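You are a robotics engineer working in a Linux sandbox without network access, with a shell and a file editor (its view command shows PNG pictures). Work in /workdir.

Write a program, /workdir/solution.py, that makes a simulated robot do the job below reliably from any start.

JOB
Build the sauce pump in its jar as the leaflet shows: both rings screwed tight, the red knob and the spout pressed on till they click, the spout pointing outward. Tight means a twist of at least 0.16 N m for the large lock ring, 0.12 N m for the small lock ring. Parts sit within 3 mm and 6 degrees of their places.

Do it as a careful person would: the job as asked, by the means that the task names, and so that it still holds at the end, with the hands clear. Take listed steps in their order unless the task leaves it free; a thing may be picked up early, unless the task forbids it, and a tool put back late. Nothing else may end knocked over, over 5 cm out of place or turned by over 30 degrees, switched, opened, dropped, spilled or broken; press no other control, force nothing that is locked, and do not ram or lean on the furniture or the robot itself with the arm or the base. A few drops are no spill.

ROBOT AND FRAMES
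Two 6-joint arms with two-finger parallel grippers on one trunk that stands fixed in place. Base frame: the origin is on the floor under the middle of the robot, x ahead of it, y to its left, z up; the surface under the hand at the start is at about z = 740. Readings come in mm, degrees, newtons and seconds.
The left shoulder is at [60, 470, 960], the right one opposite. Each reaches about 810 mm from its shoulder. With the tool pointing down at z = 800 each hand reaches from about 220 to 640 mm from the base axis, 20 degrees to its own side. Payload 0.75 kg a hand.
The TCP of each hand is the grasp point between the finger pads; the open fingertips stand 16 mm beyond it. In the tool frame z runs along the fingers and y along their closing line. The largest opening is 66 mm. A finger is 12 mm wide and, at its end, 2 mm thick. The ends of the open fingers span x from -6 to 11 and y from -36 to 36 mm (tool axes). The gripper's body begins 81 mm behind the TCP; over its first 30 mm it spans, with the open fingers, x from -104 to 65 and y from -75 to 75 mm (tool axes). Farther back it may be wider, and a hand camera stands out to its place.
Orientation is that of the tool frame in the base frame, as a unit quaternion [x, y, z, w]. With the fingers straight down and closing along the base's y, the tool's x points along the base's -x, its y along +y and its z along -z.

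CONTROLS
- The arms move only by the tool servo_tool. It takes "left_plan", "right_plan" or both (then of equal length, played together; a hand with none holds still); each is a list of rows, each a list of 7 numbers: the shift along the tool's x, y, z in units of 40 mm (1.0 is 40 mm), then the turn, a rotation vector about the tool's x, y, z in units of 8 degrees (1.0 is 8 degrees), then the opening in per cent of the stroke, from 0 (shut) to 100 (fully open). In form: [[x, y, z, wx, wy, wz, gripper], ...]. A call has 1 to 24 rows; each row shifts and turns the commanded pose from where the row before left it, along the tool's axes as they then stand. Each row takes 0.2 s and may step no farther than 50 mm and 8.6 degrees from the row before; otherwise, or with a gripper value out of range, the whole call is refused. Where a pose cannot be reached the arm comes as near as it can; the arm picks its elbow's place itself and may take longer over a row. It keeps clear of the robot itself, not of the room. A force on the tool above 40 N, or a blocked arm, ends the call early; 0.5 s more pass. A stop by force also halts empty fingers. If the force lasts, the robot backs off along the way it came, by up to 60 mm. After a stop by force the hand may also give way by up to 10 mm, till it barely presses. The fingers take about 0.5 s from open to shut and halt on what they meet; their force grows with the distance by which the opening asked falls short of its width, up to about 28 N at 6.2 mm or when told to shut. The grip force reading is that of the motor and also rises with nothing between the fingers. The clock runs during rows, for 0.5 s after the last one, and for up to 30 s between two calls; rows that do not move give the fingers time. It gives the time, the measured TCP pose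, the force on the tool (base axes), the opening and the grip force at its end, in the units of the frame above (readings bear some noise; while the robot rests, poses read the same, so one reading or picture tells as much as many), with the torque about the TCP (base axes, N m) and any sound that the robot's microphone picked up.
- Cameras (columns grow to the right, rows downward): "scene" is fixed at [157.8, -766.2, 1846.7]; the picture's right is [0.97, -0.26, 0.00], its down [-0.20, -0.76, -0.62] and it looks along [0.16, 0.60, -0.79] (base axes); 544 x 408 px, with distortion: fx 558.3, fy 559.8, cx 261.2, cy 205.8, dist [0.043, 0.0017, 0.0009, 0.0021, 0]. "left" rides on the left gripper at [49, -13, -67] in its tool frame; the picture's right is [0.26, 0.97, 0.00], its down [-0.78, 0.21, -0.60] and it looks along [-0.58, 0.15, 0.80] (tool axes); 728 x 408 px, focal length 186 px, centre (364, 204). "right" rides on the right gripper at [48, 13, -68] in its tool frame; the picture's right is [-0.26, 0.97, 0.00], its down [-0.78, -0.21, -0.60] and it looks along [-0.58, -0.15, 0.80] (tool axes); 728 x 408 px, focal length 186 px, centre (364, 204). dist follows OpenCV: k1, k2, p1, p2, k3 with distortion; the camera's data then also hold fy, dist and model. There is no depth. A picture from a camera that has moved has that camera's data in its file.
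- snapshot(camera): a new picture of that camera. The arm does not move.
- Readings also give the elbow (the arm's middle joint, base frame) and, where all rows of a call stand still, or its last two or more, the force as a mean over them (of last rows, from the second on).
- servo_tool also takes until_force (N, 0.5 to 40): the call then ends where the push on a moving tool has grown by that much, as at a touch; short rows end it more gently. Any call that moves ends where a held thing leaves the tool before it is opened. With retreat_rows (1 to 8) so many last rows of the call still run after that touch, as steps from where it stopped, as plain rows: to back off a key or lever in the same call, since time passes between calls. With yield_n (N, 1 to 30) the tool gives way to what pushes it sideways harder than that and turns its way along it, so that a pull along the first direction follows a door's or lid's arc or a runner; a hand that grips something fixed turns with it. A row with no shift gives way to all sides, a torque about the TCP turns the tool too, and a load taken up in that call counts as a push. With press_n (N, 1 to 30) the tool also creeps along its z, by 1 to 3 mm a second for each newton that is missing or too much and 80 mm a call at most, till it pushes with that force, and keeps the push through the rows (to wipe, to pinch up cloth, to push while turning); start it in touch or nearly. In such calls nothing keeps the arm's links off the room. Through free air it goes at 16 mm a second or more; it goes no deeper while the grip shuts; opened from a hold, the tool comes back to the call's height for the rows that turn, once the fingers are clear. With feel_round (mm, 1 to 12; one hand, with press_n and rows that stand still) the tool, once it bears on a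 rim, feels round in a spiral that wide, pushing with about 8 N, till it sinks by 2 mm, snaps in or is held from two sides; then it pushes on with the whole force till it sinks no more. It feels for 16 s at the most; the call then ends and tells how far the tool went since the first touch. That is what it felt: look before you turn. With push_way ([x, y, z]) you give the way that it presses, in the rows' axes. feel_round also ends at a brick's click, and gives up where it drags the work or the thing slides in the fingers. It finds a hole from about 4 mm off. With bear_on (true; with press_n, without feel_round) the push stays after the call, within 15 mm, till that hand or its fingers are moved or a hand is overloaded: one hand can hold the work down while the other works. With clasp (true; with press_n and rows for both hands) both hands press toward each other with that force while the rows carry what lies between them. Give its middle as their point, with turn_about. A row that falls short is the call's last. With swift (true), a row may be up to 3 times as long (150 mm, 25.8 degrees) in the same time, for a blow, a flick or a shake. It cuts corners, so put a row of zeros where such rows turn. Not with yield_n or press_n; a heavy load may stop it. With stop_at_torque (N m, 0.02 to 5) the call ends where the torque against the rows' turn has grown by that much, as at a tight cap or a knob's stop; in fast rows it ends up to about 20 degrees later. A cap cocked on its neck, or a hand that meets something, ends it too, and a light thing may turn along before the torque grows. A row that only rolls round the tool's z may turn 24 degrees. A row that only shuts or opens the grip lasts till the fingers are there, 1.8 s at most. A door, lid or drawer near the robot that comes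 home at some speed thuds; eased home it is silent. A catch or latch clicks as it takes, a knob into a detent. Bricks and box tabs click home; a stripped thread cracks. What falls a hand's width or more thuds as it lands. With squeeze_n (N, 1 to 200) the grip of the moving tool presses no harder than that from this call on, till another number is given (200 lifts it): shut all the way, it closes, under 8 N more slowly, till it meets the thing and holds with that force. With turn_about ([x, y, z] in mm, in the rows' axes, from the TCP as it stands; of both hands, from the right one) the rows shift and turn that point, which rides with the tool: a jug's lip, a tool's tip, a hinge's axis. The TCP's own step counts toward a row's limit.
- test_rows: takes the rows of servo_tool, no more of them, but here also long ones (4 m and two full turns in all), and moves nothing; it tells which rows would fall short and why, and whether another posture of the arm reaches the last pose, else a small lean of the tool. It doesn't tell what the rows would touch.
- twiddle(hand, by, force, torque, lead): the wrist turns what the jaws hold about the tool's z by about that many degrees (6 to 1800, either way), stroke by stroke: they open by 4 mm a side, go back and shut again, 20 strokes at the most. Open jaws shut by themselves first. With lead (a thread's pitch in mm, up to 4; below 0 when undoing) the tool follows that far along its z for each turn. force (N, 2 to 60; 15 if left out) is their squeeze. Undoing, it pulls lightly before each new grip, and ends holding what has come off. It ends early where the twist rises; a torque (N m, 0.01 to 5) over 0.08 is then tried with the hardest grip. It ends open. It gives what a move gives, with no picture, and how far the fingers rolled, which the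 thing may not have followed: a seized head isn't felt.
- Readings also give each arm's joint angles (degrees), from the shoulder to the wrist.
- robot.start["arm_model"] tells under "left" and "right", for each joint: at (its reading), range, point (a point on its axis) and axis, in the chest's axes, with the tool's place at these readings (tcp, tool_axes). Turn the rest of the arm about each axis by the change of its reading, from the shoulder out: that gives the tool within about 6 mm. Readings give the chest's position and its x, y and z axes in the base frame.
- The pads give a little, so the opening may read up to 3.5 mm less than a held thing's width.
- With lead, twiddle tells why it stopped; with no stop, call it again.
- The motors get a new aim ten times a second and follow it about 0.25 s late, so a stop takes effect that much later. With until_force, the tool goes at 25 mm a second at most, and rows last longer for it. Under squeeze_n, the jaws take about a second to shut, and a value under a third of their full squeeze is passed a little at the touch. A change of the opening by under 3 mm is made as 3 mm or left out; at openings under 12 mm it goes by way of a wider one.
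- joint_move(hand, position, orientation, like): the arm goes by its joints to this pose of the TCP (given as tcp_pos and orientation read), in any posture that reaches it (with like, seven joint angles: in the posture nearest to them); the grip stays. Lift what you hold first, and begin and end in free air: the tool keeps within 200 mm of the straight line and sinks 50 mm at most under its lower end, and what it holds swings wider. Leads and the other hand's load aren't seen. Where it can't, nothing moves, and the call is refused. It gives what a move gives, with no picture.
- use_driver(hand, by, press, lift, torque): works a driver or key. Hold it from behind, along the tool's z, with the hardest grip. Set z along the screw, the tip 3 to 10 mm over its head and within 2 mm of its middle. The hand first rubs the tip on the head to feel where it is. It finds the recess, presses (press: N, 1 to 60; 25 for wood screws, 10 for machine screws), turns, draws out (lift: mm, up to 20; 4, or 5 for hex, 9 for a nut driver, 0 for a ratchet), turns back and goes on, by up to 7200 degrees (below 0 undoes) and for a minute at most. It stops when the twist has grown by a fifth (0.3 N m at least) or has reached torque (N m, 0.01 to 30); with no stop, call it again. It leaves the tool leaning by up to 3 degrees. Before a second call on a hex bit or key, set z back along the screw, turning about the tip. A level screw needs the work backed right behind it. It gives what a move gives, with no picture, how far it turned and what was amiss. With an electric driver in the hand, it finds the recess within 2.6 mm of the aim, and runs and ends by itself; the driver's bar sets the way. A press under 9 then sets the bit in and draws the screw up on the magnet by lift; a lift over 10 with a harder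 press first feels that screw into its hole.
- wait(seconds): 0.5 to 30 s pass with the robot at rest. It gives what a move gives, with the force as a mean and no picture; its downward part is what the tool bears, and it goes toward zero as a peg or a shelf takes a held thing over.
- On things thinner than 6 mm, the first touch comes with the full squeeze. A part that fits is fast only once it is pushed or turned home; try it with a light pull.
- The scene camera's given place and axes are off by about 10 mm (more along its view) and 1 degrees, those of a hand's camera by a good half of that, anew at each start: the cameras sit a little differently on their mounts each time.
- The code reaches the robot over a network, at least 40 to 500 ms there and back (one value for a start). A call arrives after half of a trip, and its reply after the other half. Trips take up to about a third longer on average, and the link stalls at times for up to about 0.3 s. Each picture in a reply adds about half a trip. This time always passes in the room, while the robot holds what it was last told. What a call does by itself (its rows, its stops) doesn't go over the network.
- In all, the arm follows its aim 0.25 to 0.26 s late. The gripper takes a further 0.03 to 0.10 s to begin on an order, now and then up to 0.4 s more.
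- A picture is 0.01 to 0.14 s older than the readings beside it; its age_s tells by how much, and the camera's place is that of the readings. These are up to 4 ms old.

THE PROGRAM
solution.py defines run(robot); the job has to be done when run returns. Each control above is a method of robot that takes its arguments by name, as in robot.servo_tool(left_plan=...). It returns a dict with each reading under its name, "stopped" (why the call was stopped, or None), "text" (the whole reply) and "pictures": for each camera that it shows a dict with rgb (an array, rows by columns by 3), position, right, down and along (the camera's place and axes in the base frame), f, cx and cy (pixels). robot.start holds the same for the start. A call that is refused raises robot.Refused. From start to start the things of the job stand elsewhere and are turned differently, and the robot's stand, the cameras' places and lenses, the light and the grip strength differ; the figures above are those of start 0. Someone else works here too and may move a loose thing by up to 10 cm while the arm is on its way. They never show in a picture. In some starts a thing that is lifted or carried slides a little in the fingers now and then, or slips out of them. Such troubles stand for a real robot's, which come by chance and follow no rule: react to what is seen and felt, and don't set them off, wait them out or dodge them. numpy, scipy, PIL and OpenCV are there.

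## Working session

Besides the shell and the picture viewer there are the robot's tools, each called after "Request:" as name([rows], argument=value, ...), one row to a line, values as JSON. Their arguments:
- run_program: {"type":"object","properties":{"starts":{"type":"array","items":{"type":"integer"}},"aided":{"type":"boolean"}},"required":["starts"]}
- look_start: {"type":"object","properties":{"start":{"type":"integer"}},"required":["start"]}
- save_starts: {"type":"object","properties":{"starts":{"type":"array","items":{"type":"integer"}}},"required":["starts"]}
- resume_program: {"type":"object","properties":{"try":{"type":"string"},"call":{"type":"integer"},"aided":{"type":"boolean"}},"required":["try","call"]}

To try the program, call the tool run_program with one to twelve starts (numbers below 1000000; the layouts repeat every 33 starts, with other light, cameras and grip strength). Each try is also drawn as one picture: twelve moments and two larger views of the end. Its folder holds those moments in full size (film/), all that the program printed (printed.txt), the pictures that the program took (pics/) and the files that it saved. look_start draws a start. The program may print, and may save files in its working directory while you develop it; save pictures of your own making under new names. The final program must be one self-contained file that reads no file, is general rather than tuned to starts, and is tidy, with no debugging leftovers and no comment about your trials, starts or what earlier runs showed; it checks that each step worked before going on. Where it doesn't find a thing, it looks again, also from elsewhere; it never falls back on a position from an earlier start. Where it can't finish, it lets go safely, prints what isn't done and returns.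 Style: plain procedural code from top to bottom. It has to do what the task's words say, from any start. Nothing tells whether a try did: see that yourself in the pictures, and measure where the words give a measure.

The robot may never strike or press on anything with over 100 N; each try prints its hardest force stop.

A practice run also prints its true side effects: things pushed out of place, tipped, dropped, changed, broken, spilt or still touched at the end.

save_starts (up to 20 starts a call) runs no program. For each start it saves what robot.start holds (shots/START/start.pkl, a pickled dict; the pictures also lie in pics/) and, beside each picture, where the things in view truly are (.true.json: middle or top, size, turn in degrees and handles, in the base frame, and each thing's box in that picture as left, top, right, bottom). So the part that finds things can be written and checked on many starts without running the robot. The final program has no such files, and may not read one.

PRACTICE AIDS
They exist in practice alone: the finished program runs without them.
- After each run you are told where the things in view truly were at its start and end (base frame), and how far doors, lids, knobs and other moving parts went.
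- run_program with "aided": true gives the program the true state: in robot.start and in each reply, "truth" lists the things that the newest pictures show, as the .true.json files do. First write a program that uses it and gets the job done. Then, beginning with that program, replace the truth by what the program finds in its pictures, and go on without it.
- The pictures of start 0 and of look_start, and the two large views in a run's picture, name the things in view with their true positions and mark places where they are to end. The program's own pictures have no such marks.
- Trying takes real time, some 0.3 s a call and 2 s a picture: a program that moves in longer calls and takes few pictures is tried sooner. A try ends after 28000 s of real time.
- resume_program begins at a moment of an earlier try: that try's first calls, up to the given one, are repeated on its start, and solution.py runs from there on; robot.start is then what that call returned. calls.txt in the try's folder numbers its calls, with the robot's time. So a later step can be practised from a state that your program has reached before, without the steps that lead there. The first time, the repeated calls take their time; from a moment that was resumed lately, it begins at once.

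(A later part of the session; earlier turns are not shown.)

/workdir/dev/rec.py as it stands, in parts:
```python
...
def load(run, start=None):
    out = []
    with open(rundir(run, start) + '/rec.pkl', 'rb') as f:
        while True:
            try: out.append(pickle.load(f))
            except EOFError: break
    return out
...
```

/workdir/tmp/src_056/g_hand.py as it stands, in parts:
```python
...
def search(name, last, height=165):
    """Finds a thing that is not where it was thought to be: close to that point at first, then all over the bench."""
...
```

View /workdir/tmp/o.png

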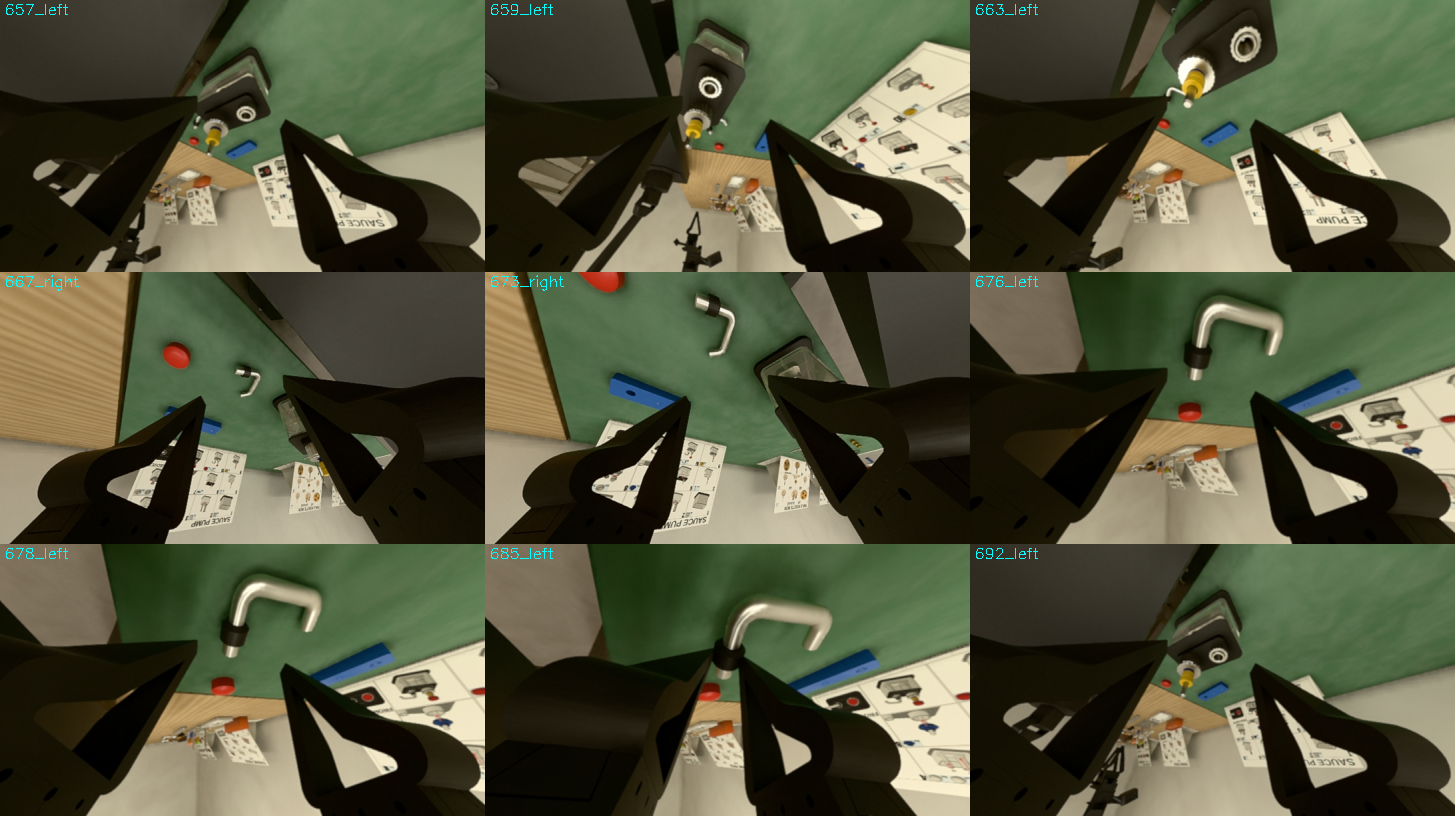

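```bash
cd /workdir; awk 'NR>1 && $2-p>20 {printf "%s:%.0f ", $1, $2-p} {p=$2}' runs/057_start267/calls.txt; echo; awk '$1<400 && $4=="joint_move" {printf "%s:%s ", $1,$2}' runs/057_start267/calls.txt; echo; python3 - <<'E'
import glob,json
fs=sorted(glob.glob('/workdir/runs/057_start267/pics/*.json'), key=lambda f:int(f.split('/')[-1].split('_')[0]))
out=[]
for f in fs:
    n=int(f.split('/')[-1].split('_')[0])
    if 45<n<420: out.append('%d%s%s'%(n,f.split('_')[-1][0],str([int(v) for v in json.load(open(f))['position']]).replace(' ','')))
print(' '.join(out))
E
sed -n 1,167p src/f_find.py
```

```text
30:33 49:35 659:33 707:34 725:20 735:26 785:34 870:34 880:20 890:26 917:28 955:34 965:22 975:23 986:26 999:33 1037:34 1125:34 1135:23 1213:34 1240:26 1251:20 1299:34 1315:22 1324:33 1335:36 1385:34 1395:21 1413:25 1425:21 1473:34 1501:24 1514:22 1552:34 1580:28 1591:24 1641:34 
1:0.9 2:1.9 170:324.0 
46l[275,306,1002] 47r[550,-302,1004] 50l[342,168,999] 51r[536,-449,1010] 53l[518,142,1003] 54r[375,-456,1011] 57l[544,300,1003] 58r[277,-309,1005] 64r[368,90,873] 66r[370,91,862] 73r[369,94,845] 77r[301,-187,869] 84r[300,-190,891] 86r[341,-83,847] 89r[341,-82,838] 98r[342,-82,842] 100r[339,-163,841] 107r[338,-162,855] 110r[256,-22,873] 112r[257,-21,864] 118r[257,-19,857] 121r[326,-252,855] 127r[320,-250,867] 130r[273,-27,861] 132r[275,-27,852] 139r[275,-25,849] 142r[222,-115,850] 148r[221,-119,866] 151r[450,-48,942] 154r[447,-44,923] 180r[217,-22,937] 184l[472,279,979] 186l[472,278,971] 192l[471,281,958] 199l[194,196,964] 201l[317,194,959] 203l[142,78,961] 205l[246,101,960] 208l[333,289,959] 210l[441,354,962] 212l[352,161,960] 214l[428,236,960] 217l[473,287,981] 219l[473,288,972] 225l[473,287,956] 227l[253,18,1083] 229l[234,22,1064] 238l[231,24,1005] 240l[273,11,1019] 243r[501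,-184,850] 245r[503,-183,846] 254r[505,-182,841] 256r[261,-23,994] 258r[257,-41,978] 269l[277,23,998] 272r[296,-194,847] 274r[299,-193,839] 281r[300,-190,841] 284r[302,17,990] 286r[258,30,970] 298l[293,89,999] 300l[554,339,883] 302l[552,337,875] 308l[550,340,865] 310l[260,59,1024] 312l[253,79,1008] 323l[276,22,1000] 325l[380,253,964] 327l[379,253,956] 333l[379,253,934] 336l[263,25,1085] 338l[247,53,1073] 350l[245,55,1060] 352l[270,17,1070] 355l[334,189,859] 358l[332,191,850] 364l[332,193,848] 367l[378,106,1065] 369l[292,129,1055] 390l[292,129,972] 392l[278,87,983] 394l[300,390,870] 397l[296,390,863] 403l[296,391,867] 405l[255,44,1080] 407l[246,59,1065] 419l[242,62,1015]
# ---------------------------------------------------------------- finding things

MAT, RED, YELLOW, BLUE, DARK, METAL = np.eye(6, dtype=np.float32)
BENCH = (200, 780), (-520, 620)
CELL = 2.0


def ramp(values, zero, one):
    return np.clip((values - zero) / (one - zero), 0, 1)


def colours(view):
    """For each pixel, how much it looks like mat, red, yellow, blue, black and bare metal."""
    if "colours" not in view:
        tone = tones(view)
        green = (tone[..., 1] > 0.06) & (tone[..., 2] > 0.06) & (finger_mask(view) > 0) & (tone[..., 0] > 4.2)
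        state["mat tone"] = np.median(tone[green], 0) if green.sum() > 2000 else state["mat tone"]
        bright, over_red, over_blue = (tone - state["mat tone"]).transpose(2, 0, 1)
        red = ramp(over_red, -0.5, -0.7) * ramp(over_blue + 0.5 * over_red, 0.05, -0.15)
        yellow = ramp(over_blue, 0.07, 0.24) * ramp(over_red, -0.1, -0.25) * (1 - red)
        blue = ramp(over_blue, -0.3, -0.45)
        plain = (1 - red) * (1 - yellow) * (1 - blue) * ramp(over_red, -0.5, -0.4)
        grey = np.maximum(ramp(over_red, -0.07, -0.16), ramp(bright, 0.25, 0.45))
        dark = plain * ramp(bright, -0.25, -0.5) * np.maximum(grey, ramp(bright, -0.6, -0.9))
        metal = plain * grey * ramp(bright, -0.25, 0)
        mat = plain * (1 - grey) * ramp(bright, -0.9, -0.6)
        view["colours"] = (255 * np.dstack([mat, red, yellow, blue, dark, metal])).astype(np.uint8)
    return view["colours"]


def colours_at(view, points):
    """What the view shows at a grid of points, and how much that counts."""
    pixels, rays = project(view, points), view["pose"][:3, 3] - points
    seen = cv2.remap(finger_mask(view), pixels.astype(np.float32), None, cv2.INTER_NEAREST)
    weight = seen * (300 * rays[..., 2].clip(0) / (rays ** 2).sum(-1)) ** 4
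    return sample(colours(view), pixels) / np.float32(255), weight.astype(np.float32).clip(0, 2)


def make_scan(views, xs, ys, cell=CELL):
    """A grid on the bench to search in."""
    grid = np.dstack(np.meshgrid(np.arange(*xs, cell), np.arange(*ys, cell), [state["table"]], indexing="ij"))
    return {"views": views, "grid": grid, "layers": {}}


def layer(scan, height):
    """The mean colours that the views show on a level plane; no colour where none sees it."""
    if height not in scan["layers"]:
        total, weights = 0, 1e-3
        for view in scan["views"]:
            found, weight = colours_at(view, scan["grid"] + height * UP)
            total, weights = total + found * weight[..., None], weights + weight
        scan["layers"][height] = total / weights[..., None]
    return scan["layers"][height]


def beside(line, distance):
    points = along(np.array(line, float), 5)
    return np.vstack([points[:, :3] + side * distance * np.cross(points[:, 3:], [0, 1, 0]) for side in (1, -1)])


# How each part looks: groups of points on and round it, each with the colours expected there.
COLLAR_SIGNS = [(circle(9, 10), YELLOW), (circle(17, 8), 1 - YELLOW), (circle(2, 10), 1 - 0.6 * YELLOW)]
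SIGNS = {
    "lid": [(outline(67, 42, 12, 9), DARK), (outline(77, 52, 16, 6), 1 - DARK), (outline(53, 21, 10, 22), DARK)],
    "jar": [(outline(76, 51, 17, 10), DARK), (outline(86, 61, 22, 3), 1 - DARK), (outline(55, 30, 25, 12), DARK + METAL)],
    "body": [(circle(16.4, TUBE_TOP, LARGE_TUBE), METAL), (circle(9, TUBE_TOP, LARGE_TUBE), DARK + YELLOW),
             (circle(10.2, TUBE_TOP, SMALL_TUBE), METAL), (circle(4, TUBE_TOP, SMALL_TUBE), DARK + YELLOW),
             (outline(48, 17, 11, 14), METAL)],
    "drying block": [(outline(75, 20, 3, 20), BLUE), (outline(88, 33, 8, 14), 1 - BLUE)],
    "knob": [(circle(17, 17), RED), (circle(6, 21), RED), (circle(26, 14), 1 - RED)],
    "rod": [(circle(11, 10), RED), (circle(19, 7), 1 - RED), (circle(1.5, 115), 0.3 + 0.7 * METAL)],
    "bush": [(circle(13, 10), BLUE), (circle(24, 8), 1 - BLUE)],
    "first collar": COLLAR_SIGNS,
    "second collar": COLLAR_SIGNS,
    "spout": [(beside(SPOUT_BEND[:5], 1), METAL), (beside(SPOUT_BEND[4:], 1), METAL), (beside(SPOUT_BEND, 13), 1 - METAL),
              (beside([(0, 0, 18), (0, 0, 28)], 5), 1 - MAT - 0.7 * METAL),
              (beside([(0, 0, 2), (0, 0, 12)], 2), METAL + 0.3 * MAT)],
    "large ring": [(circle(14, 28), METAL), (circle(20, 28), METAL), (circle(4, 28), DARK + MAT), (circle(29, 28), 1 - METAL)],
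    "small ring": [(circle(14.5, 15), METAL), (circle(7, 15), DARK + MAT), (circle(21, 15), 1 - METAL)],
    "spring": [(circle(12, 44), METAL), (circle(9, 30), METAL), (circle(9, 12), METAL), (circle(21, 44), 1 - METAL),
               (circle(24, 6), 1 - METAL)],
    "large ball": [(circle(2, 15), METAL), (circle(6, 14), METAL), (circle(14, 14), 1 - METAL)],
    "small ball": [(circle(2.5, 11), METAL), (circle(9.5, 11), 1 - METAL), (circle(14, 11), 1 - METAL)],
}


# A part that has fallen over lies at one of these tilts, and shows the colours of its pieces.
ON_SIDE = {
    "body": ((91, -91, 81, -81), [METAL] * 3),
    "spring": ((90,), [METAL]),
    "rod": ((95,), [RED, METAL]),
    "bush": ((124, 64), [BLUE] * 3),
    "large ring": ((90,), [METAL]),
    "small ring": ((90,), [METAL]),
    "first collar": ((90,), [YELLOW]),
    "second collar": ((90,), [YELLOW]),
}


def signs_of(name, pose):
    if name not in ON_SIDE or tilt_of(pose) < 45:
        return SIGNS[name]
    signs = []
    for piece, colour in zip(SHAPES[name]["solids"], ON_SIDE[name][1]):
        axis, radius = [ring.mean(0) for ring in piece["rings"]], np.ptp(piece["rings"][0][:, 0]) / 2
        signs += [(beside(axis, radius / 4), colour), (beside(axis, radius + 8), 1 - colour)]
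    return signs


def lowered(name, rotation):
    """The part turned so, with its lowest point at no height."""
    return make_pose(-(SHAPES[name]["corners"] @ rotation[2]).min() * UP, rotation)


def resting(name, tilt, pitch=0):
    return lowered(name, turn(0, np.radians(tilt)) @ turn(1, np.radians(pitch)))


def bench_rests(name):
    """The ways in which a part lies on the bare bench when it has not fallen over."""
    return [resting(name, tilt) for tilt in ((101, -101) if name == "spout" else (0,))]


def rests(name):
    """The ways in which a part may lie, in groups of like poses; after a fall it may lie on its side or on another thing."""
    fallen, on_lid = name in state["fallen"], (115, 128) if "lid" in built else ()
    if name == "spout":
        standing = [make_pose([0, 0, 6], turn(0, np.radians(tilt)) @ turn(1, 0.5)) for tilt in (25, 50, -25, -50)]
        groups = [[pose for rest in group for pose in turns_of(rest, range(0, 360, 6))]
                  for group in (bench_rests(name), standing)]
    else:
        groups = [turns_of(np.eye(4), [0] if name in ROUND else range(0, 360 if name == "body" else 180, 4))]
    if fallen and name in ON_SIDE:
        groups += [turns_of(resting(name, tilt), range(0, 360, 6)) for tilt in ON_SIDE[name][0]]
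    levels = [(0, 9, 18), on_lid] if fallen else [(0, 9, 18) if "ball" in name else (0,)]
    groups = [[shifted(pose, height * UP) for height in heights for pose in group]
              for group in groups for heights in levels if heights]
    for tilt in range(-72, 73, 16) if fallen and name == "spout" else []:
        pitches = np.linspace(0, 360, round(20 * np.cos(np.radians(tilt))), endpoint=False)
        groups.append([pose for pitch in pitches for pose in turns_of(resting(name, tilt, pitch), range(0, 360, 10))])
    return groups


def likeness(scan, name, rest):
    """How well the part's signs match at each cell of the scan."""
    score, (rows, columns) = 1, scan["grid"].shape[:2]
    signs = signs_of(name, rest)
    for points, colour in signs:
        total, points = np.zeros((rows, columns), np.float32), points[:: 1 + len(points) // 24]
        for x, y, z in np.round(apply(rest, points) / [CELL, CELL, 3]).astype(int):
            key = max(z, 0), colour.tobytes()
            if key not in scan:
                found = layer(scan, 3 * key[0])
                scan[key] = np.pad(found @ colour + max(colour[0], 0.2) * (1 - found.sum(2)).clip(0), 80, "edge")
            total += scan[key][80 + x:, 80 + y:][:rows, :columns]
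        score = score * total / len(points)
    return score ** (2 / len(signs))


def openness(scan):
    """How likely a stray part is to lie at each cell: hardly at the edge of the open mat, and not beyond it."""
    if "openness" not in scan:
        free = state["open mat"].query(scan["grid"])[0] < 6
        scan["openness"] = free * ramp(CELL * ndimage.distance_transform_edt(free), -25, 35)
    return scan["openness"]
```

```bash
cd /workdir; sed -n 211,290p src/f_find.py; cat src/e_plan.py
```

```text
def bed_down(name):
    """Takes a thing that lies about as it would on the bare bench to lie exactly so."""
    for rest in bench_rests(name):
        rest = upright(0, 0, state["table"], yaw_of(places[name])) @ rest
        shift = middle_of(name) - middle_of(name, rest)
        if rest[2, :3] @ places[name][2, :3] > 0.99 and abs(shift[2]) < 3:
            places[name] = shifted(rest, shift * [1, 1, 0])
            state["fallen"].discard(name)


def overlaps(name, pose):
    """Whether the part would lie inside one that is known."""
    centres = np.array([np.mean(piece["rings"], (0, 1)) for piece in SHAPES[name]["bulk"]])
    core = apply(pose, (skin(name) + centres[cKDTree(centres).query(skin(name))[1]]) / 2)
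    others = [other for other in places if other != name and not (name == "jar" and "jar" in places and other in in_jar())]
    return any(np.mean(depth_in(apply(inverse(places[other]), core), SHAPES[other]["bulk"]) > 0) > 0.2 * (name == "spout")
               for other in others)


def locate(name, scan):
    """The likely places of a part by its colours and its edges, each as (score, pose), the best first."""
    found = [candidate for poses in rests(name) for candidate in candidates(scan, name, poses)]
    if name == "lid":
        found += [(score, pose @ upright(0, 0, 0, np.pi)) for score, pose in found]
    fitted = [(0.0, upright(*scan["grid"].mean((0, 1))))]
    for score, pose in found:
        if score > 0.55 * max(other for other, _ in found):
            views = best_views(scan["views"], middle_of(name, pose), 7)
            for _ in range(1 + (name in state["fallen"])):
                correction, share, _ = fit_edges(SHAPES[name], [pose] * len(views), views, resting_spread(name, 3, 3), [name], 8)
                pose = pose @ correction
            DBG.append((name, score, share, pose))  #dev
            fitted.append((score * share, pose))
    return sorted(fitted, key=lambda item: -item[0])


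def find_parts(views):
    """Notes the places of the things that show clearly; returns guesses for the others."""
    scan, guesses = make_scan(views, *BENCH), {}
    for name in SIGNS:
        score, pose = locate(name, scan)[0]
        if score < 0.16:
            guesses[name] = pose
            continue
        places[name] = pose
        for view in views:
            view["things"][name] = pose, SHAPES[name]["solids"]
    return guesses


def find_clutter(views):
    """Maps the mat and, as points, the other things on it: space is free where pictures show mat through it."""
    known = [(pose, SHAPES[name]["bulk"]) for name, pose in places.items()]
    views = [{**view, "clear": finger_mask(view) * mask_of(view, known)} for view in views]
    scan = make_scan(views, (140, 900), (-640, 720), 4)
    grid = scan["grid"]
    labels, _ = ndimage.label(ndimage.binary_opening(layer(scan, 2) @ MAT > 0.6, iterations=2))
    state["mat"] = ConvexHull(grid[labels == np.bincount(labels[labels > 0]).argmax()][:, :2]).equations
    standing, points = mat_margin(grid) > 8, []
    for height in range(3, 270, 12):
        found = [colours_at(view, grid + height * UP) for view in views]
        free = sum(((colour @ MAT > 0.7) - 0.2) * (weight > 0.002) for colour, weight in found)
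        if height == 3:
            standing = ndimage.binary_opening(standing & (free < -0.5))
            state["free cells"] = grid[(mat_margin(grid) > 0) & ~ndimage.binary_dilation(standing, iterations=2)]
            labels, count = ndimage.label(standing)
            # Thin uprights escape the carving, so each large foot counts as bearing a post.
            feet = [grid[labels == k + 1] for k in range(count)]
            points += [foot.mean(0) + circle(6, z)[::4] for foot in feet if len(foot) > 70 for z in range(0, 160, 10)]
        # Of a tall thing only the foot is sure to be as near as it looks.
        standing &= (free <= 0) & (np.roll(standing, 1, 0) | (height < 90))
        points.append(grid[standing & ~ndimage.binary_erosion(standing)] + height * UP)
    state["clutter"] = np.vstack(points)


def mat_margin(points):
    """How far inside the mat's edge the points are."""
    return -(points[..., :2] @ state["mat"][:, :2].T + state["mat"][:, 2]).max(-1)
DBG = []  #dev
# ---------------------------------------------------------------- keeping clear

@cache
def skin(name):
    """Points all over a part."""
    points = []
    for piece in SHAPES[name]["bulk"]:
        low, high = piece["rings"]
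        count = int(np.linalg.norm(high - low, axis=1).max() / 14) + 2
        rings = [low + share * (high - low) for share in np.linspace(0, 1, count)]
        rings += [high.mean(0) + share * (high - high.mean(0)) for share in (0.25, 0.6)]
        points += [along(np.vstack([ring, ring[:1]]), 5)[:, :3] for ring in rings]
    return np.vstack(points)


def obstacles(*without):
    held = [arms[hand]["load"] for hand in HANDS]
    return np.vstack([state["clutter"], *(apply(pose, skin(name)) for name, pose in places.items()
                                          if name not in without and name not in held)])


def depth_in(points, solids):
    """About how deep each point lies in the convex solids; below 0 outside."""
    return np.max([-(points @ piece["planes"][:, :3].T + piece["planes"][:, 3]).max(-1) for piece in solids], 0)


def gap(points, solids):
    """About how far the nearest of the points is from the convex solids."""
    corners = np.vstack([ring for piece in solids for ring in piece["rings"]])
    points = points[((points > corners.min(0) - 40) & (points < corners.max(0) + 40)).all(1)]
    return -depth_in(points, solids).max(initial=-40)


def room(hand, pose, width, points):
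    """The gap between the points and the hand at this pose; its bulky parts count as nearer than they are."""
    local = apply(inverse(pose), points[(abs(points - pose[:3, 3]) < 270).all(1)])
    floor = apply(pose, np.vstack([piece["rings"][1] for piece in PALM]))[:, 2].min() - state["table"]
    wrist, elbow = pose[:3, 3] - HAND * pose[:3, 2], elbow_of(hand, joints_for(hand, pose))
    high = points[points[:, 2] > min(wrist[2], elbow[2]) - 90] - wrist
    share = np.clip(high @ (elbow - wrist) / FOREARM ** 2, 0, 1)
    forearm = np.linalg.norm(high - share[:, None] * (elbow - wrist), axis=1).min(initial=100) - 45
    return min(gap(local, finger_solids(round(width))), min(gap(local, PALM), floor + 4, forearm) - 7)


def pose_cost(hand, pose, rise, width, points):
    """How awkward it is to come down to this pose from above; endless where it cannot be done."""
    margin = min(reach_margin(hand, shifted(pose, height * UP)) for height in (0, rise))
    if margin < 1.5:
        return np.inf
    free = min(room(hand, shifted(pose, height * UP), width, points) for height in (0, 30)) + state["leeway"]
    bend, spin = np.degrees(readings_for(hand, pose)[4:])
    return np.inf if free < 1 or bend < 13 else 20 / (margin + 2) + 20 / (free + 1) + (spin / 143) ** 2 + (19 / bend) ** 4


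def raised(hand, pose, height):
    """The pose lifted to the height, drawn in and straightened as far as the arm needs it."""
    pose = shifted(pose, max(height - pose[2, 3], 0) * UP)
    inward = unit((arms[hand]["shoulder"] - pose[:3, 3]) * [1, 1, 0])
    lean = Rotation.align_vectors(-UP, pose[:3, 2])[0].as_rotvec()
    for pull in range(0, 300, 15):
        for share in (0, 0.35, 0.7, 1):
            trial = make_pose(pose[:3, 3] + pull * inward, Rotation.from_rotvec(share * lean).as_matrix() @ pose[:3, :3])
            if reach_margin(hand, trial) > 1.4:
                return trial
    return pose


def route_room(hand, poses, points):
    """The least gap of the hand and its load on the way through the poses; near both ends less will do."""
    arm = arms[hand]
    path = [true_pose(hand, joints) for start, goal in zip(poses, poses[1:]) for joints in joints_along(hand, start, goal, 25)]
    least = 40
    for pose in path:
        free = room(hand, pose, max(arm["width"], arm["opening"]), points)
        if arm["load"]:
            load, shape = pose @ arm["grip"], SHAPES[arm["load"]]
            over_table = apply(load, shape["corners"])[:, 2].min() - state["table"]
            free = min(free, gap(apply(inverse(load), points), shape["bulk"]), over_table)
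        from_end = min(np.linalg.norm(pose[:3, 3] - end[:3, 3]) for end in (poses[0], poses[-1]))
        least = min(least, free + max(0, 22 - from_end / 3), 40 if reach_margin(hand, pose) > -1 else -20)
    return least


def home_pose(hand):
    return make_pose([300, arms[hand]["shoulder"][1] * 0.85, state["table"] + 260], pointing(0))


def route(hand, goal):
    """The lowest way to the goal that passes well over everything."""
    start, points = true_pose(hand), obstacles()
    low = min(start[2, 3], goal[2, 3])
    ways = [[raised(hand, start, low + rise), raised(hand, goal, low + rise)] for rise in (0, 40, 80, 130, 180, 240, 300)]
    ways = [[]] + ways + [[first, raised(hand, home_pose(hand), first[2, 3]), last] for first, last in ways]
    best = (-np.inf, [])
    for way in ways:
        best = max(best, (route_room(hand, [start, *way, goal], points), way), key=lambda found: found[0])
        if best[0] > 20:
            break
    if best[0] < 2:
        raise RuntimeError("no clear way for the %s hand" % hand)
    return [pose for pose in best[1] if min(abs(pose - end).max() for end in (start, goal)) > 0.01] + [goal]


def go(hand, goal):
    renew_command(hand)
    move(hand, *route(hand, goal), stride=25.0 if arms[hand]["load"] else 40.0)


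def make_way(hand):
    """Takes the other hand to its own side."""
    other = HANDS[hand == "left"]
    if abs(true_pose(other)[1, 3]) < 330:
        go(other, home_pose(other))


# ---------------------------------------------------------------- choosing grasps

# How each part is taken: at which points, its width there, the height of what lies under the fingertips,
# and the headings of the hand, all in the part's own frame.
ANY, LEANS = range(0, 360, 15), (0, 12, 24, 33, 41, 48, -15, -30, -42)
GRIPS = {
    "body": ([(LARGE_TUBE, 0, 118)], 36, 14, ANY),
    "large ball": ([(0, 0, 9)], 19, 0, ANY),
    "small ball": ([(0, 0, 7.5)], 14, 0, ANY),
    "spring": ([(0, 0, 34)], 27, 0, ANY),
    "rod": ([(0, 0, 88)], 10, 10, ANY),
    "lid": ([(x, 0, 17.5) for x in (0, -15, 15)], 50, 9, (0, 180)),
    "bush": ([(0, 0, 18.5)], 17, 10.7, ANY),
    "large ring": ([(0, 0, 15)], 47, 0, ANY),
    "small ring": ([(0, 0, 9)], 33, 0, ANY),
    "first collar": ([(0, 0, 7.5)], 24, 0, ANY),
    "second collar": ([(0, 0, 7.5)], 24, 0, ANY),
    "spout": ([(0, 0, 23)], 22, 0, ANY),
    "knob": ([(0, 0, 9.5)], 40, 0, ANY),
}
HOVER = 22.0


def grasp_at(point, rotation):
    return make_pose(point - rotation @ PAD, rotation)


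@cache
def grasps(name, level):
    """Poses of the hand in the part's frame, each with the part's width there, for a part whose pose has this third row."""
    points, width, floor, headings = GRIPS[name]
    up = np.array(level[:3])
    if name != "spout" and up[2] > 0.7:
        return [(grasp_at([x, y, max(z, floor + 6.5 + 0.07 * abs(lean))], pointing(heading, lean)), width)
                for x, y, z in points for heading in headings for lean in LEANS]
    frames, found = [(make_pose([LARGE_TUBE, 0, 50] if name == "body" else points[0]), width)], []
    if name == "spout":
        frames.append((make_pose([28, 0, 58], turn(1, np.pi / 2)), 12))
    for frame, across in frames:
        tips = np.vstack([piece["rings"][1] for piece in finger_solids(across + 12)])
        for grasp in [frame @ grasp_at(0 * UP, pointing(heading, lean)) for heading in headings for lean in range(-140, 141, 8)]:
            sunk = state["table"] + 0.5 - level[3] - (apply(grasp, tips) @ up).min()
            if sunk < 3.5 and abs(grasp[:3, 1] @ up) < 0.3:
                found.append((shifted(grasp, max(sunk, 0) * up), across))
    return found


def turns_of(pose, angles=ANY):
    return [shifted(upright(0, 0, 0, angle) @ make_pose([0, 0, 0], pose[:3, :3]), pose[:3, 3]) for angle in np.radians(angles)]


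def lean_of(tool):
    return 180 - tilt_of(tool)


def hover_rise(name, where, grasp):
    """How far over the grasp the fingertips are clear of the part."""
    return apply(where, SHAPES[name]["corners"])[:, 2].max() - apply(where @ grasp, PAD)[2] + HOVER + 6


def slant_cost(tool):
    return np.inf if abs(tool[2, 1]) > 0.3 else (lean_of(tool) / 32) ** 2 + 8 * abs(tool[2, 1])


def swing_cost(name, grasp):
    """The body's weight lies beside its large tube, so it swings in fingers that close across its length."""
    return (abs(grasp[1, 1]) / 0.6) ** 6 if name == "body" else 0


def pull_for(hand, name, where, grasp, points):
    """Far out, a heavy part cannot be lifted: the shift along the bench that brings it near enough, or None."""
    length = (shoulder_load(hand, where @ grasp, name) - 1005) / 1.6
    if length < 0:
        return 0 * UP
    inward = unit((arms[hand]["shoulder"] - where[:3, 3]) * [1, 1, 0])
    for angle in np.radians([0, 25, -25, 45, -45]):
        shift = turn(2, angle) @ inward * (length + 15) / np.cos(angle)
        passed = [shifted(where, share * shift) for share in (0.5, 1.1)]
        if all(min(gap(apply(inverse(pose), points), SHAPES[name]["bulk"]), room(hand, pose @ grasp, 40, points)) > 4
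               for pose in passed):
            return shift
    return None


def putting_cost(hand, name, tool, rise, width, points):
    cost = slant_cost(tool) + (shoulder_load(hand, tool, name) / 965) ** 40
    return cost + pose_cost(hand, tool, rise + HOVER, width + 9, points) if cost < 30 else np.inf


def task_for(name, goals, rise, hands=HANDS):
    """What is to be done with a part: to bring it down by the rise to one of the goals. The task keeps the costs found for it."""
    return {"name": name, "goals": goals, "rise": rise, "hands": hands, "around": obstacles(name), "known": {}}


def goal_costs(task, hand, grasp, width):
    costs = []
    for goal in task["goals"]:
        key = hand, ((goal @ grasp).round(1) + 0.0).tobytes()
        if key not in task["known"]:
            task["known"][key] = putting_cost(hand, task["name"], goal @ grasp, task["rise"], width, task["around"])
        costs.append(task["known"][key])
    return np.array(costs)


def plan(task, where, tolls=0):
    """The least awkward way to take the part from a place and do the task; its cost is endless where there is none.

    Each goal may have a toll for what follows from there.
    """
    name, best = task["name"], {"cost": np.inf}
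    scene = np.vstack([task["around"], apply(where, skin(name))])
    options = [(slant_cost(where @ grasp) + swing_cost(name, grasp), grasp, width)
               for grasp, width in grasps(name, tuple(where[2].round(3)))]
    for slant, grasp, width in sorted(options, key=lambda option: option[0]):
        for hand in task["hands"] if slant < best["cost"] and lean_of(where @ grasp) < 55 else []:
            if reach_margin(hand, where @ grasp) < 1.5:
                continue
            putting = goal_costs(task, hand, grasp, width) + tolls
            cost = slant + putting.min() + min(shoulder_load(hand, where @ grasp, name) / 965, 1.04) ** 40
            if cost < best["cost"]:
                cost += pose_cost(hand, where @ grasp, hover_rise(name, where, grasp), width + 12, scene)
            pull = pull_for(hand, name, where, grasp, task["around"]) if cost < best["cost"] else None
            if pull is not None and cost + np.linalg.norm(pull) / 8 < best["cost"]:
                best = {"cost": cost + np.linalg.norm(pull) / 8, "hand": hand, "grasp": grasp, "width": width, "pull": pull,
                        "goal": task["goals"][putting.argmin()]}
    return best
```

```bash
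cd /workdir; python3 - <<'E'
import glob,re,collections
n=collections.Counter(); drops=[]
for f in sorted(glob.glob('runs/0[345]*/log.txt')):
    r=int(f[5:8])
    if r<38 or r in (40,41,48,50,52): continue
    last=None; w=None
    for line in open(f):
        m=re.search(r'PICK (.*?) (left|right) cost',line)
        if m: last=m.group(1); n[last]+=1; pl=line
        m=re.search(r'width ([\d.]+) ([\d.]+)',line)
        if m: w=m.groups()
        if 'TROUBLE' in line and ('left the tool' in line or 'not in the fingers' in line):
            print(f[5:17],last,w,re.search(r'tilt [\d.]+',pl).group(0),line.strip()[:70])
print(n)
E
grep -h "width" runs/056_start2*/log.txt | awk '{print $NF}' | sort -n | awk '{a[NR]=$1} END{print a[1],a[int(NR/2)],a[NR]}'; for d in runs/05[456]_*; do echo -n "$(grep -h ' width' $d/log.txt | awk '{s+=$NF} END{printf "%.0f ", s/NR}')"; done; grep -n "WEIGHTS\|def shoulder_load" -A3 src/a_kin.py | head -30; cat dev/e23.py | head -40
```

```text
042_start107 large ring ('47.2', '33.1') tilt 168.0 416.9 #290 TROUBLE the large ring is not in the fingers
042_start107 spout ('21.0', '32.6') tilt 152.1 916.5 #633 TROUBLE the right hand was stopped: stopped in row 13 (righ
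043_start107 large ring ('47.2', '33.4') tilt 168.0 418.8 #303 TROUBLE the right hand was stopped: stopped in row 5 (right
044_start108 small ring ('32.0', '32.9') tilt 168.0 169.7 #96 TROUBLE the small ring is not in the fingers
044_start108 spout ('21.0', '33.4') tilt 165.2 1119.3 #623 TROUBLE the right hand was stopped: stopped in row 5 (righ
045_start102 knob ('37.5', '33.5') tilt 156.0 883.4 #643 TROUBLE the knob is not in the fingers
045_start114 lid ('49.3', '33.3') tilt 139.0 527.7 #301 TROUBLE the lid is not in the fingers
049_start129 body ('34.6', '32.7') tilt 180.0 231.8 #121 TROUBLE the right hand was stopped: stopped in row 9 (right
049_start129 body ('35.6', '33.1') tilt 148.9 280.6 #143 TROUBLE the right hand was stopped: stopped in row 6 (right
049_start129 body ('31.0', '33.3') tilt 145.4 325.8 #163 TROUBLE the body is not in the fingers
049_start129 body ('31.4', '33.2') tilt 145.5 369.8 #182 TROUBLE the body is not in the fingers
049_start129 body ('30.7', '32.9') tilt 145.0 415.2 #201 TROUBLE the body is not in the fingers
049_start129 body ('31.4', '33.1') tilt 145.7 470.4 #220 TROUBLE the body is not in the fingers
053_start176 body ('34.6', '32.8') tilt 139.0 274.7 #120 TROUBLE stopped in row 5 (left hand): the held thing left t
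053_start184 bush ('16.3', '33.0') tilt 165.0 169.8 #80 TROUBLE stopped in row 8 (left hand): the held thing left th
053_start184 bush ('14.8', '33.2') tilt 178.3 709.7 #422 TROUBLE stopped in row 4 (left hand): the held thing left t
056_start261 lid ('49.5', '33.4') tilt 139.0 506.9 #268 TROUBLE stopped in row 4 (left hand): the held thing left t
Counter({'spout': 151, 'lid': 129, 'second collar': 94, 'bush': 93, 'body': 92, 'small ball': 91, 'first collar': 91, 'knob': 88, 'large ball': 85, 'large ring': 85, 'spring': 81, 'small ring': 78, 'rod': 72})
28.4 32.7 33.8
28 33 33 33 33 30 33 32 33 33 33 33 33 33 32 33 29 33 26:WEIGHTS = {"body": 0.44, "large ring": 0.22, "lid": 0.17}
27-UP = np.array([0.0, 0.0, 1.0])
28-
29-# What is known during a run: about the room, about each arm, where each thing is, and which parts are built in.
--
151:def shoulder_load(hand, pose, name):
152-    """What the arm and a part weigh on the shoulder, in kg mm; it can lift about 1050."""
153-    points = np.array([elbow_of(hand, joints_for(hand, pose)), pose[:3, 3] - HAND * pose[:3, 2], pose[:3, 3]])
154:    return np.linalg.norm((points - arms[hand]["shoulder"])[:, :2], axis=1) @ [0.77, 0.7, 0.28 + WEIGHTS.get(name, 0.05)]
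155-
156-
157-def reach_margin(hand, pose):
--
162:    if arms[hand]["load"] in WEIGHTS:
163-        margin = min(margin, (1035 - shoulder_load(hand, pose, arms[hand]["load"])) / 10)
164-    if pose[0, 3] < 450:
165-        beyond = apply(forward(hand, joints), HAND_HULL)[:, [0, 2]] - STAND_EDGES
# practice only: drops injected into the carry of some parts
_send = send; _pick = pick; _rng = np.random.default_rng(start_number()); ARMED = []
_order = [n for n in STEPS if n != 'second collar']
VICTIMS = {_order[(start_number() + 3 * k) % 12] for k in range(4)}
def pick(name, way):
    ok = _pick(name, way)
    if ok and name in VICTIMS:
        VICTIMS.discard(name); ARMED[:] = [way['hand']]
    return ok
def send(commands, **options):
    if ARMED and ARMED[0] in commands and arms[ARMED[0]]['load'] and not options:
        hand = ARMED[0]; rows = rows_through(hand, commands[hand])[:24]
        if len(rows) >= 4:
            ARMED.clear(); k = int(_rng.integers(1, min(12, len(rows) - 2)))
            for r in rows[k:]: r[6] = min(100.0, 100 * (arms[hand]['width'] + 4.5) / STROKE)
            take_readings(state['robot'].servo_tool(**{hand + '_plan': rows[:k + 2]})); forget_command(hand)
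            log('INJECTED DROP', arms[hand]['load'], 'row', k, 'of', len(rows), ps(true_pose(hand)))
            take_readings(state['robot'].wait(seconds=0.5))
            return 'the held thing left the tool (injected)'
    return _send(commands, **options)
```

```bash
cd /workdir; ls dev | tr '\n' ' '; grep -l "class Fake\|def servo_tool" dev/*.py; grep -n "def start_afresh" -A12 src/*.py; cat src/h_jar.py | head -75
```

```text
_e.py absent.py aid.py ba.py build.sh dimfit.py e1.py e10.py e11.py e12.py e13.py e14.py e15.py e16.py e17.py e18.py e19.py e2.py e20.py e21.py e22.py e23.py e24.py e3.py e4.py e5.py e6.py e7.py e8.py e9.py ed.py fin.py final.sh fitkin.py gates.py hist.py inhand.py ins.py joints.py layouts.py lg.sh lib0.py lib1.py lint.py moved.py offl.py par.sh peek.py peek2.py prep.py prep2.py rec.py res.sh rows.py show.py sim.py slide.py slips.py sum.sh t1.py t10.py t11.py t12.py t13.py t14.py t2.py t20.py t21.py t22.py t23.py t24.py t25.py t26.py t27.py t28.py t29.py t3.py t30.py t31.py t32.py t33.py t34.py t35.py t36.py t37.py t38.py t39.py t4.py t40.py t41.py t42.py t43.py t44.py t45.py t46.py t47.py t48.py t49.py t5.py t50.py t51.py t52.py t53.py t54.py t55.py t56.py t57.py t58.py t59.py t6.py t60.py t61.py t62.py t63.py t64.py t7.py t70.py t71.py t72.py t73.py t74.py t75.py t76.py t77.py t8.py t80.py t81.py t82.py t83.py t84.py t85.py t86.py t9.py t_mem.py t_rod.py t_sp.py t_z.py tile.py tq.py tr.py wrap.py zoom.py src/a_kin.py:36:def start_afresh():
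src/a_kin.py-37-    for known in (state, places, built):
src/a_kin.py-38-        known.clear()
src/a_kin.py-39-    state.update({"table": 740.0, "mat tone": np.float32([4.85, 0.2, 0.2]), "fallen": set(), "lost": {}, "clicked": set(),
src/a_kin.py-40-                  "leeway": 0, "pump shares": [0.5]})
src/a_kin.py-41-start_afresh()  #dev
src/a_kin.py-42-
src/a_kin.py-43-
src/a_kin.py-44-# ---------------------------------------------------------------- geometry
src/a_kin.py-45-
src/a_kin.py-46-def turn(axis, angle):
src/a_kin.py-47-    i, j = [(1, 2), (2, 0), (0, 1)][axis]
src/a_kin.py-48-    matrix = np.eye(3)
# ---------------------------------------------------------------- bringing the jar within reach

# A hand that points straight down works this far from its shoulder.
UPRIGHT_REACH = 548.0
# For the bulky parts: how far from a shoulder they are easily taken and put, how steeply it gets harder,
# and what it costs to pass them to the other hand.
BULKY = {"lid": (590, 545, 30, 6), "body": (620, 570, 24, 3)}


def station_cost(jar):
    """How awkward the building is with the jar here, counted in extra moves of a part; endless if a ring could not be turned."""
    tubes = shoulder_distances(apply(jar, [[SMALL_TUBE, 0, 0], [-SMALL_TUBE, 0, 0]])).min(0).max()
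    if tubes > UPRIGHT_REACH or mat_margin(apply(jar, SHAPES["jar"]["lines"][0])).min() < -6:
        return np.inf
    names = [name for name in GRIPS if name in places]
    take_within, put_within, steepness, handing_over = np.array([BULKY.get(name, (660, 610, 14, 1.3)) for name in names]).T
    taking = 0.4 * (shoulder_distances(np.array([places[name][:3, 3] for name in names])) / take_within) ** 14
    putting = 0.4 * (shoulder_distances(jar[:3, 3])[:, None] / put_within) ** steepness
    return (tubes / 545) ** 16 + np.minimum((taking + putting).min(0), handing_over + taking.min(0) + putting.min(0)).sum()


def track_of(shift):
    """The space that the jar's base sweeps, in the jar's frame."""
    base = SHAPES["jar"]["lines"][0][:, :2]
    corners = np.vstack([base, base + (shift @ places["jar"][:3, :3])[:2]])
    corners = corners[ConvexHull(corners).vertices]
    return solid(*(np.column_stack([corners, np.full(len(corners), z)]) for z in (-50.0, 300.0)))


def in_the_way(shift, clouds):
    """The things, given as flat clouds of points in the jar's frame, that the jar would come too near to on its way."""
    track, start, names = [track_of(shift)], [track_of(0 * UP)], []
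    for name, cloud in clouds.items():
        passed = gap(cloud, track) < min(gap(cloud, start) - 1, 15)
        if passed or name in GRIPS and gap(cloud - shift @ places["jar"][:3, :3], start) < 22:
            names.append(name)
    return names


def pinch_for(shift):
    """A hand and a grasp on the jar's rim, from which the pull runs through the jar's middle."""
    jar, best = places["jar"], (np.inf, None, None)
    way, points = unit(shift @ jar[:3, :3])[:2], obstacles("jar")
    for axis, half, flat in ((0, 68.5, 22), (1, 43.5, 46)):
        aside = way[1 - axis] * half / max(abs(way[axis]), 1e-3)
        point = np.r_[np.roll([np.sign(way[axis]) * half, np.clip(aside, -flat, flat)], axis), 94]
        for hand in HANDS if abs(aside) < flat + 22 else []:
            for heading in (90 - 90 * axis, 270 - 90 * axis):
                for lean in LEANS:
                    grasp = grasp_at(point, pointing(heading, lean))
                    cost = sum(pose_cost(hand, shifted(jar, share * shift) @ grasp, rise, 34, points)
                               for share, rise in ((0, 46), (1, 40)))
                    cost += (lean / 32) ** 2 + max(abs(aside) - flat, 0) / 6
                    best = min(best, (cost, hand, grasp), key=lambda found: found[0])
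    return best


def choose_station(movable, slid):
    """Where to slide the jar: the shift, the parts to be moved first, the hand and its grasp; None if it can stay."""
    jar, options = places["jar"], []
    clouds = {name: apply(pose, skin(name)[::3]) for name, pose in places.items() if name != "jar"}
    clouds["clutter"] = state["clutter"]
    clouds = {name: apply(inverse(jar), cloud) * [1, 1, 0] for name, cloud in clouds.items()}
    for spot in make_scan([], (270, 520), (-300, 300), 12)["grid"].reshape(-1, 3):
        shift = (spot - jar[:3, 3]) * [1, 1, 0]
        cost = max(station_cost(shifted(jar, shift + miss * unit(shift))) for miss in (-8, 12))
        if cost < np.inf:
            names = in_the_way(shift, clouds)
            if set(names) <= movable:
                options.append((cost + len(names) + np.linalg.norm(shift) / 200 + 1 + 3 * slid, shift, names))
    for cost, shift, names in sorted(options, key=lambda option: option[0]):
        if cost > station_cost(jar):
            break
        cost, hand, grasp = pinch_for(shift)
        if cost < np.inf:
```

```bash
cd /workdir; python3 - <<'E'
import glob,json
for run,a,b in (('057_start265',280,470),('057_start268',420,560)):
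    fs=sorted(glob.glob('/workdir/runs/%s/pics/*.json'%run), key=lambda f:int(f.split('/')[-1].split('_')[0]))
    print(run,' '.join('%d%s%s'%(n,f.split('_')[-1][0],str([int(v) for v in json.load(open(f))['position']]).replace(' ','')) for f in fs for n in [int(f.split('/')[-1].split('_')[0])] if a<n<b))
E
```

```text
057_start265 282l[432,101,1054] 304l[434,98,966] 306l[388,102,976] 310l[548,296,874] 312l[548,294,861] 318l[548,295,859] 321l[310,101,1082] 323l[291,131,1066] 337l[290,130,1016] 339l[317,96,1026] 341l[238,223,1057] 344l[367,245,1054] 346l[205,100,1054] 348l[308,141,1054] 350l[217,234,960] 352l[341,248,959] 354l[176,111,959] 356l[281,146,1000] 360r[388,-229,849] 362r[388,-229,844] 368r[388,-227,833] 370r[192,81,1054] 372r[279,49,1044] 386r[275,48,990] 388r[287,76,1004] 392l[351,61,1003] 426l[348,57,1054] 428l[336,99,1063] 431r[327,-225,838] 433r[328,-224,829] 440r[328,-224,831] 442r[361,31,975] 444r[362,33,973] 456r[352,21,989] 458r[336,25,998] 462l[352,123,993]
057_start268 422r[531,-187,832] 432l[221,154,1051] 434l[350,154,1053] 436l[165,36,1051] 438l[276,60,1054] 442r[442,-236,957] 444r[455,-105,960] 446r[554,-300,960] 448r[538,-179,962] 450r[659,-168,879] 452r[659,-169,868] 458r[659,-166,857] 461r[278,39,1021] 463r[317,37,1006] 474r[314,35,1008] 476r[268,35,1018] 481l[288,8,992] 527l[286,8,1005] 529l[323,39,1011] 532r[332,-279,856] 534r[333,-277,849] 540r[331,-278,855] 542r[298,-35,1068] 545r[295,-56,1058] 554r[295,-54,1030] 556r[303,-13,1041] 559l[438,90,845]
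```

```bash
cd /workdir; cat dev/sim.py | head -70; python3 - <<'E'
import glob, cv2, numpy as np
ims=[]
for run,n in (('057_start265',337),('057_start265',339),('057_start265',348),('057_start265',356),('057_start268',422),('057_start268',448)):
    f=glob.glob('/workdir/runs/%s/pics/%03d_*.png'%(run,n))[0]
    im=cv2.resize(cv2.imread(f),(485,272),interpolation=cv2.INTER_AREA); cv2.putText(im,run[-3:]+' '+f.split('/')[-1][:-4],(4,14),0,0.5,(255,255,0),1); ims.append(im)
cv2.imwrite('/workdir/tmp/o.png',np.vstack([np.hstack(ims[:3]),np.hstack(ims[3:])]))
E
```

```text
"""kinematic dry run of the whole plan on cached layouts"""
exec(open("/workdir/dev/offl.py").read())
import traceback
cv2.setNumThreads(1)
TAG=['']; LOG=[]; VERB='-v' in sys.argv
def log(*a):
    if a and str(a[0]).split()[0] in ('PICK','PARK','SLIDE','STATION','RELAY','SCREW','PRESS','BARRED'):
        LOG.append(a)
        if VERB: print(*a)
def say_truth(*a): pass
BG=[]; _grip=grip
def grip(h,n,g,w):
    if n=='body': BG.append(round(np.degrees(np.arcsin(min(1,abs(g[1,1]))))))
    return _grip(h,n,g,w)
def checkpoint(*a): pass
def say_gate(*a): pass
PLAY=PLAY*0; SAG=SAG*0; STIFFNESS=STIFFNESS*1e6
def send(commands,**o):
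    for h,p in commands.items():
        arms[h]['command']=p[-1]; arms[h]['joints']=joints_for(h,p[-1]); arms[h]['lag']=np.zeros(6)
        if arms[h]['load']: places[arms[h]['load']]=true_pose(h)@arms[h]['grip']
        else: arms[h]['width']=arms[h]['opening'] or 3
    return 'torque' if 'stop_at_torque' in o else None
def look(h): return {'things':{}}
def sighted(h,n): return 0
def holds(h): arms[h]['width']=arms[h]['span']
def refit_load(*a): pass
def refit(*a): return 1
def refit_pump(*a): return 1,100
def seen_inside(n): return True
def in_fingers(h): return True
def stroke(h,n,a): return 1000,True
def press_home(h): state['clicked'].add(arms[h]['load'])
def search(*a): pass
def renew_command(h): pass
def draw(s):
    im=np.full((330,620,3),255,np.uint8); f=lambda p:np.column_stack([310-p[:,1]/2,330-(p[:,0]-160)/2]).astype(int)
    def dots(p,c):
        q=f(p); q=q[(q>=0).all(1)&(q<[620,330]).all(1)]; im[q[:,1],q[:,0]]=c
    dots(state['clutter'],(150,150,150)); g=make_scan([],(160,820),(-620,620),2)['grid'].reshape(-1,3); dots(g[abs(mat_margin(g))<1.2],(0,160,0))
    for n,P in places.items():
        dots(apply(P,skin(n)),(255,0,0) if n=='jar' else (0,0,255) if 'block' in n else (0,0,0))
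        if n not in built: cv2.putText(im,''.join(w[:2] for w in n.split()),tuple(f(P[None,:3,3])[0]+[6,-6]),0,.35,(160,0,160),1)
    cv2.imwrite(f'/workdir/tmp/sim_{s}.png',im[...,::-1]); pickle.dump((dict(places),list(built)),open(f'/workdir/tmp/sim_{s}.pkl','wb'))
for s in [int(a) for a in sys.argv[1:] if a.isdigit()]:
    det(s); state['table']=np.median([p[2,3] for n,p in places.items() if n!='spout']); LOG.clear(); BG.clear(); state['reply']={h+k:np.zeros(3) for h in HANDS for k in('_moment','_finger_force')}; state['reply']['heard']='snap'; t=time.time(); err=''
    for h in HANDS: arms[h]['lag']=np.zeros(6)
    try:
        for n in STEPS:
            place(n)
            if n in TIGHT: screw(n)
            if n=='spout': press_on(n)
    except Exception as e:
        err='FAIL '+repr(e)+' at '+TAG[0]
        draw(s)
        if VERB or not isinstance(e,RuntimeError): traceback.print_exc()
    print(s,'%.0fs'%(time.time()-t),places['jar'][:2,3].round(),'parks',[a[1] for a in LOG if a[0]=='PARK'],'relays',[a[1] for a in LOG if a[0]=='RELAY'],'barred',[a[1] for a in LOG if a[0]=='BARRED'],'body',BG,'arcs',[a[3] for a in LOG if a[0]=='SCREW'],
          'hard',[(a[1],a[3][5:]) for a in LOG if a[0]=='PICK' and float(a[3][5:])>17],err,flush=True)
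```

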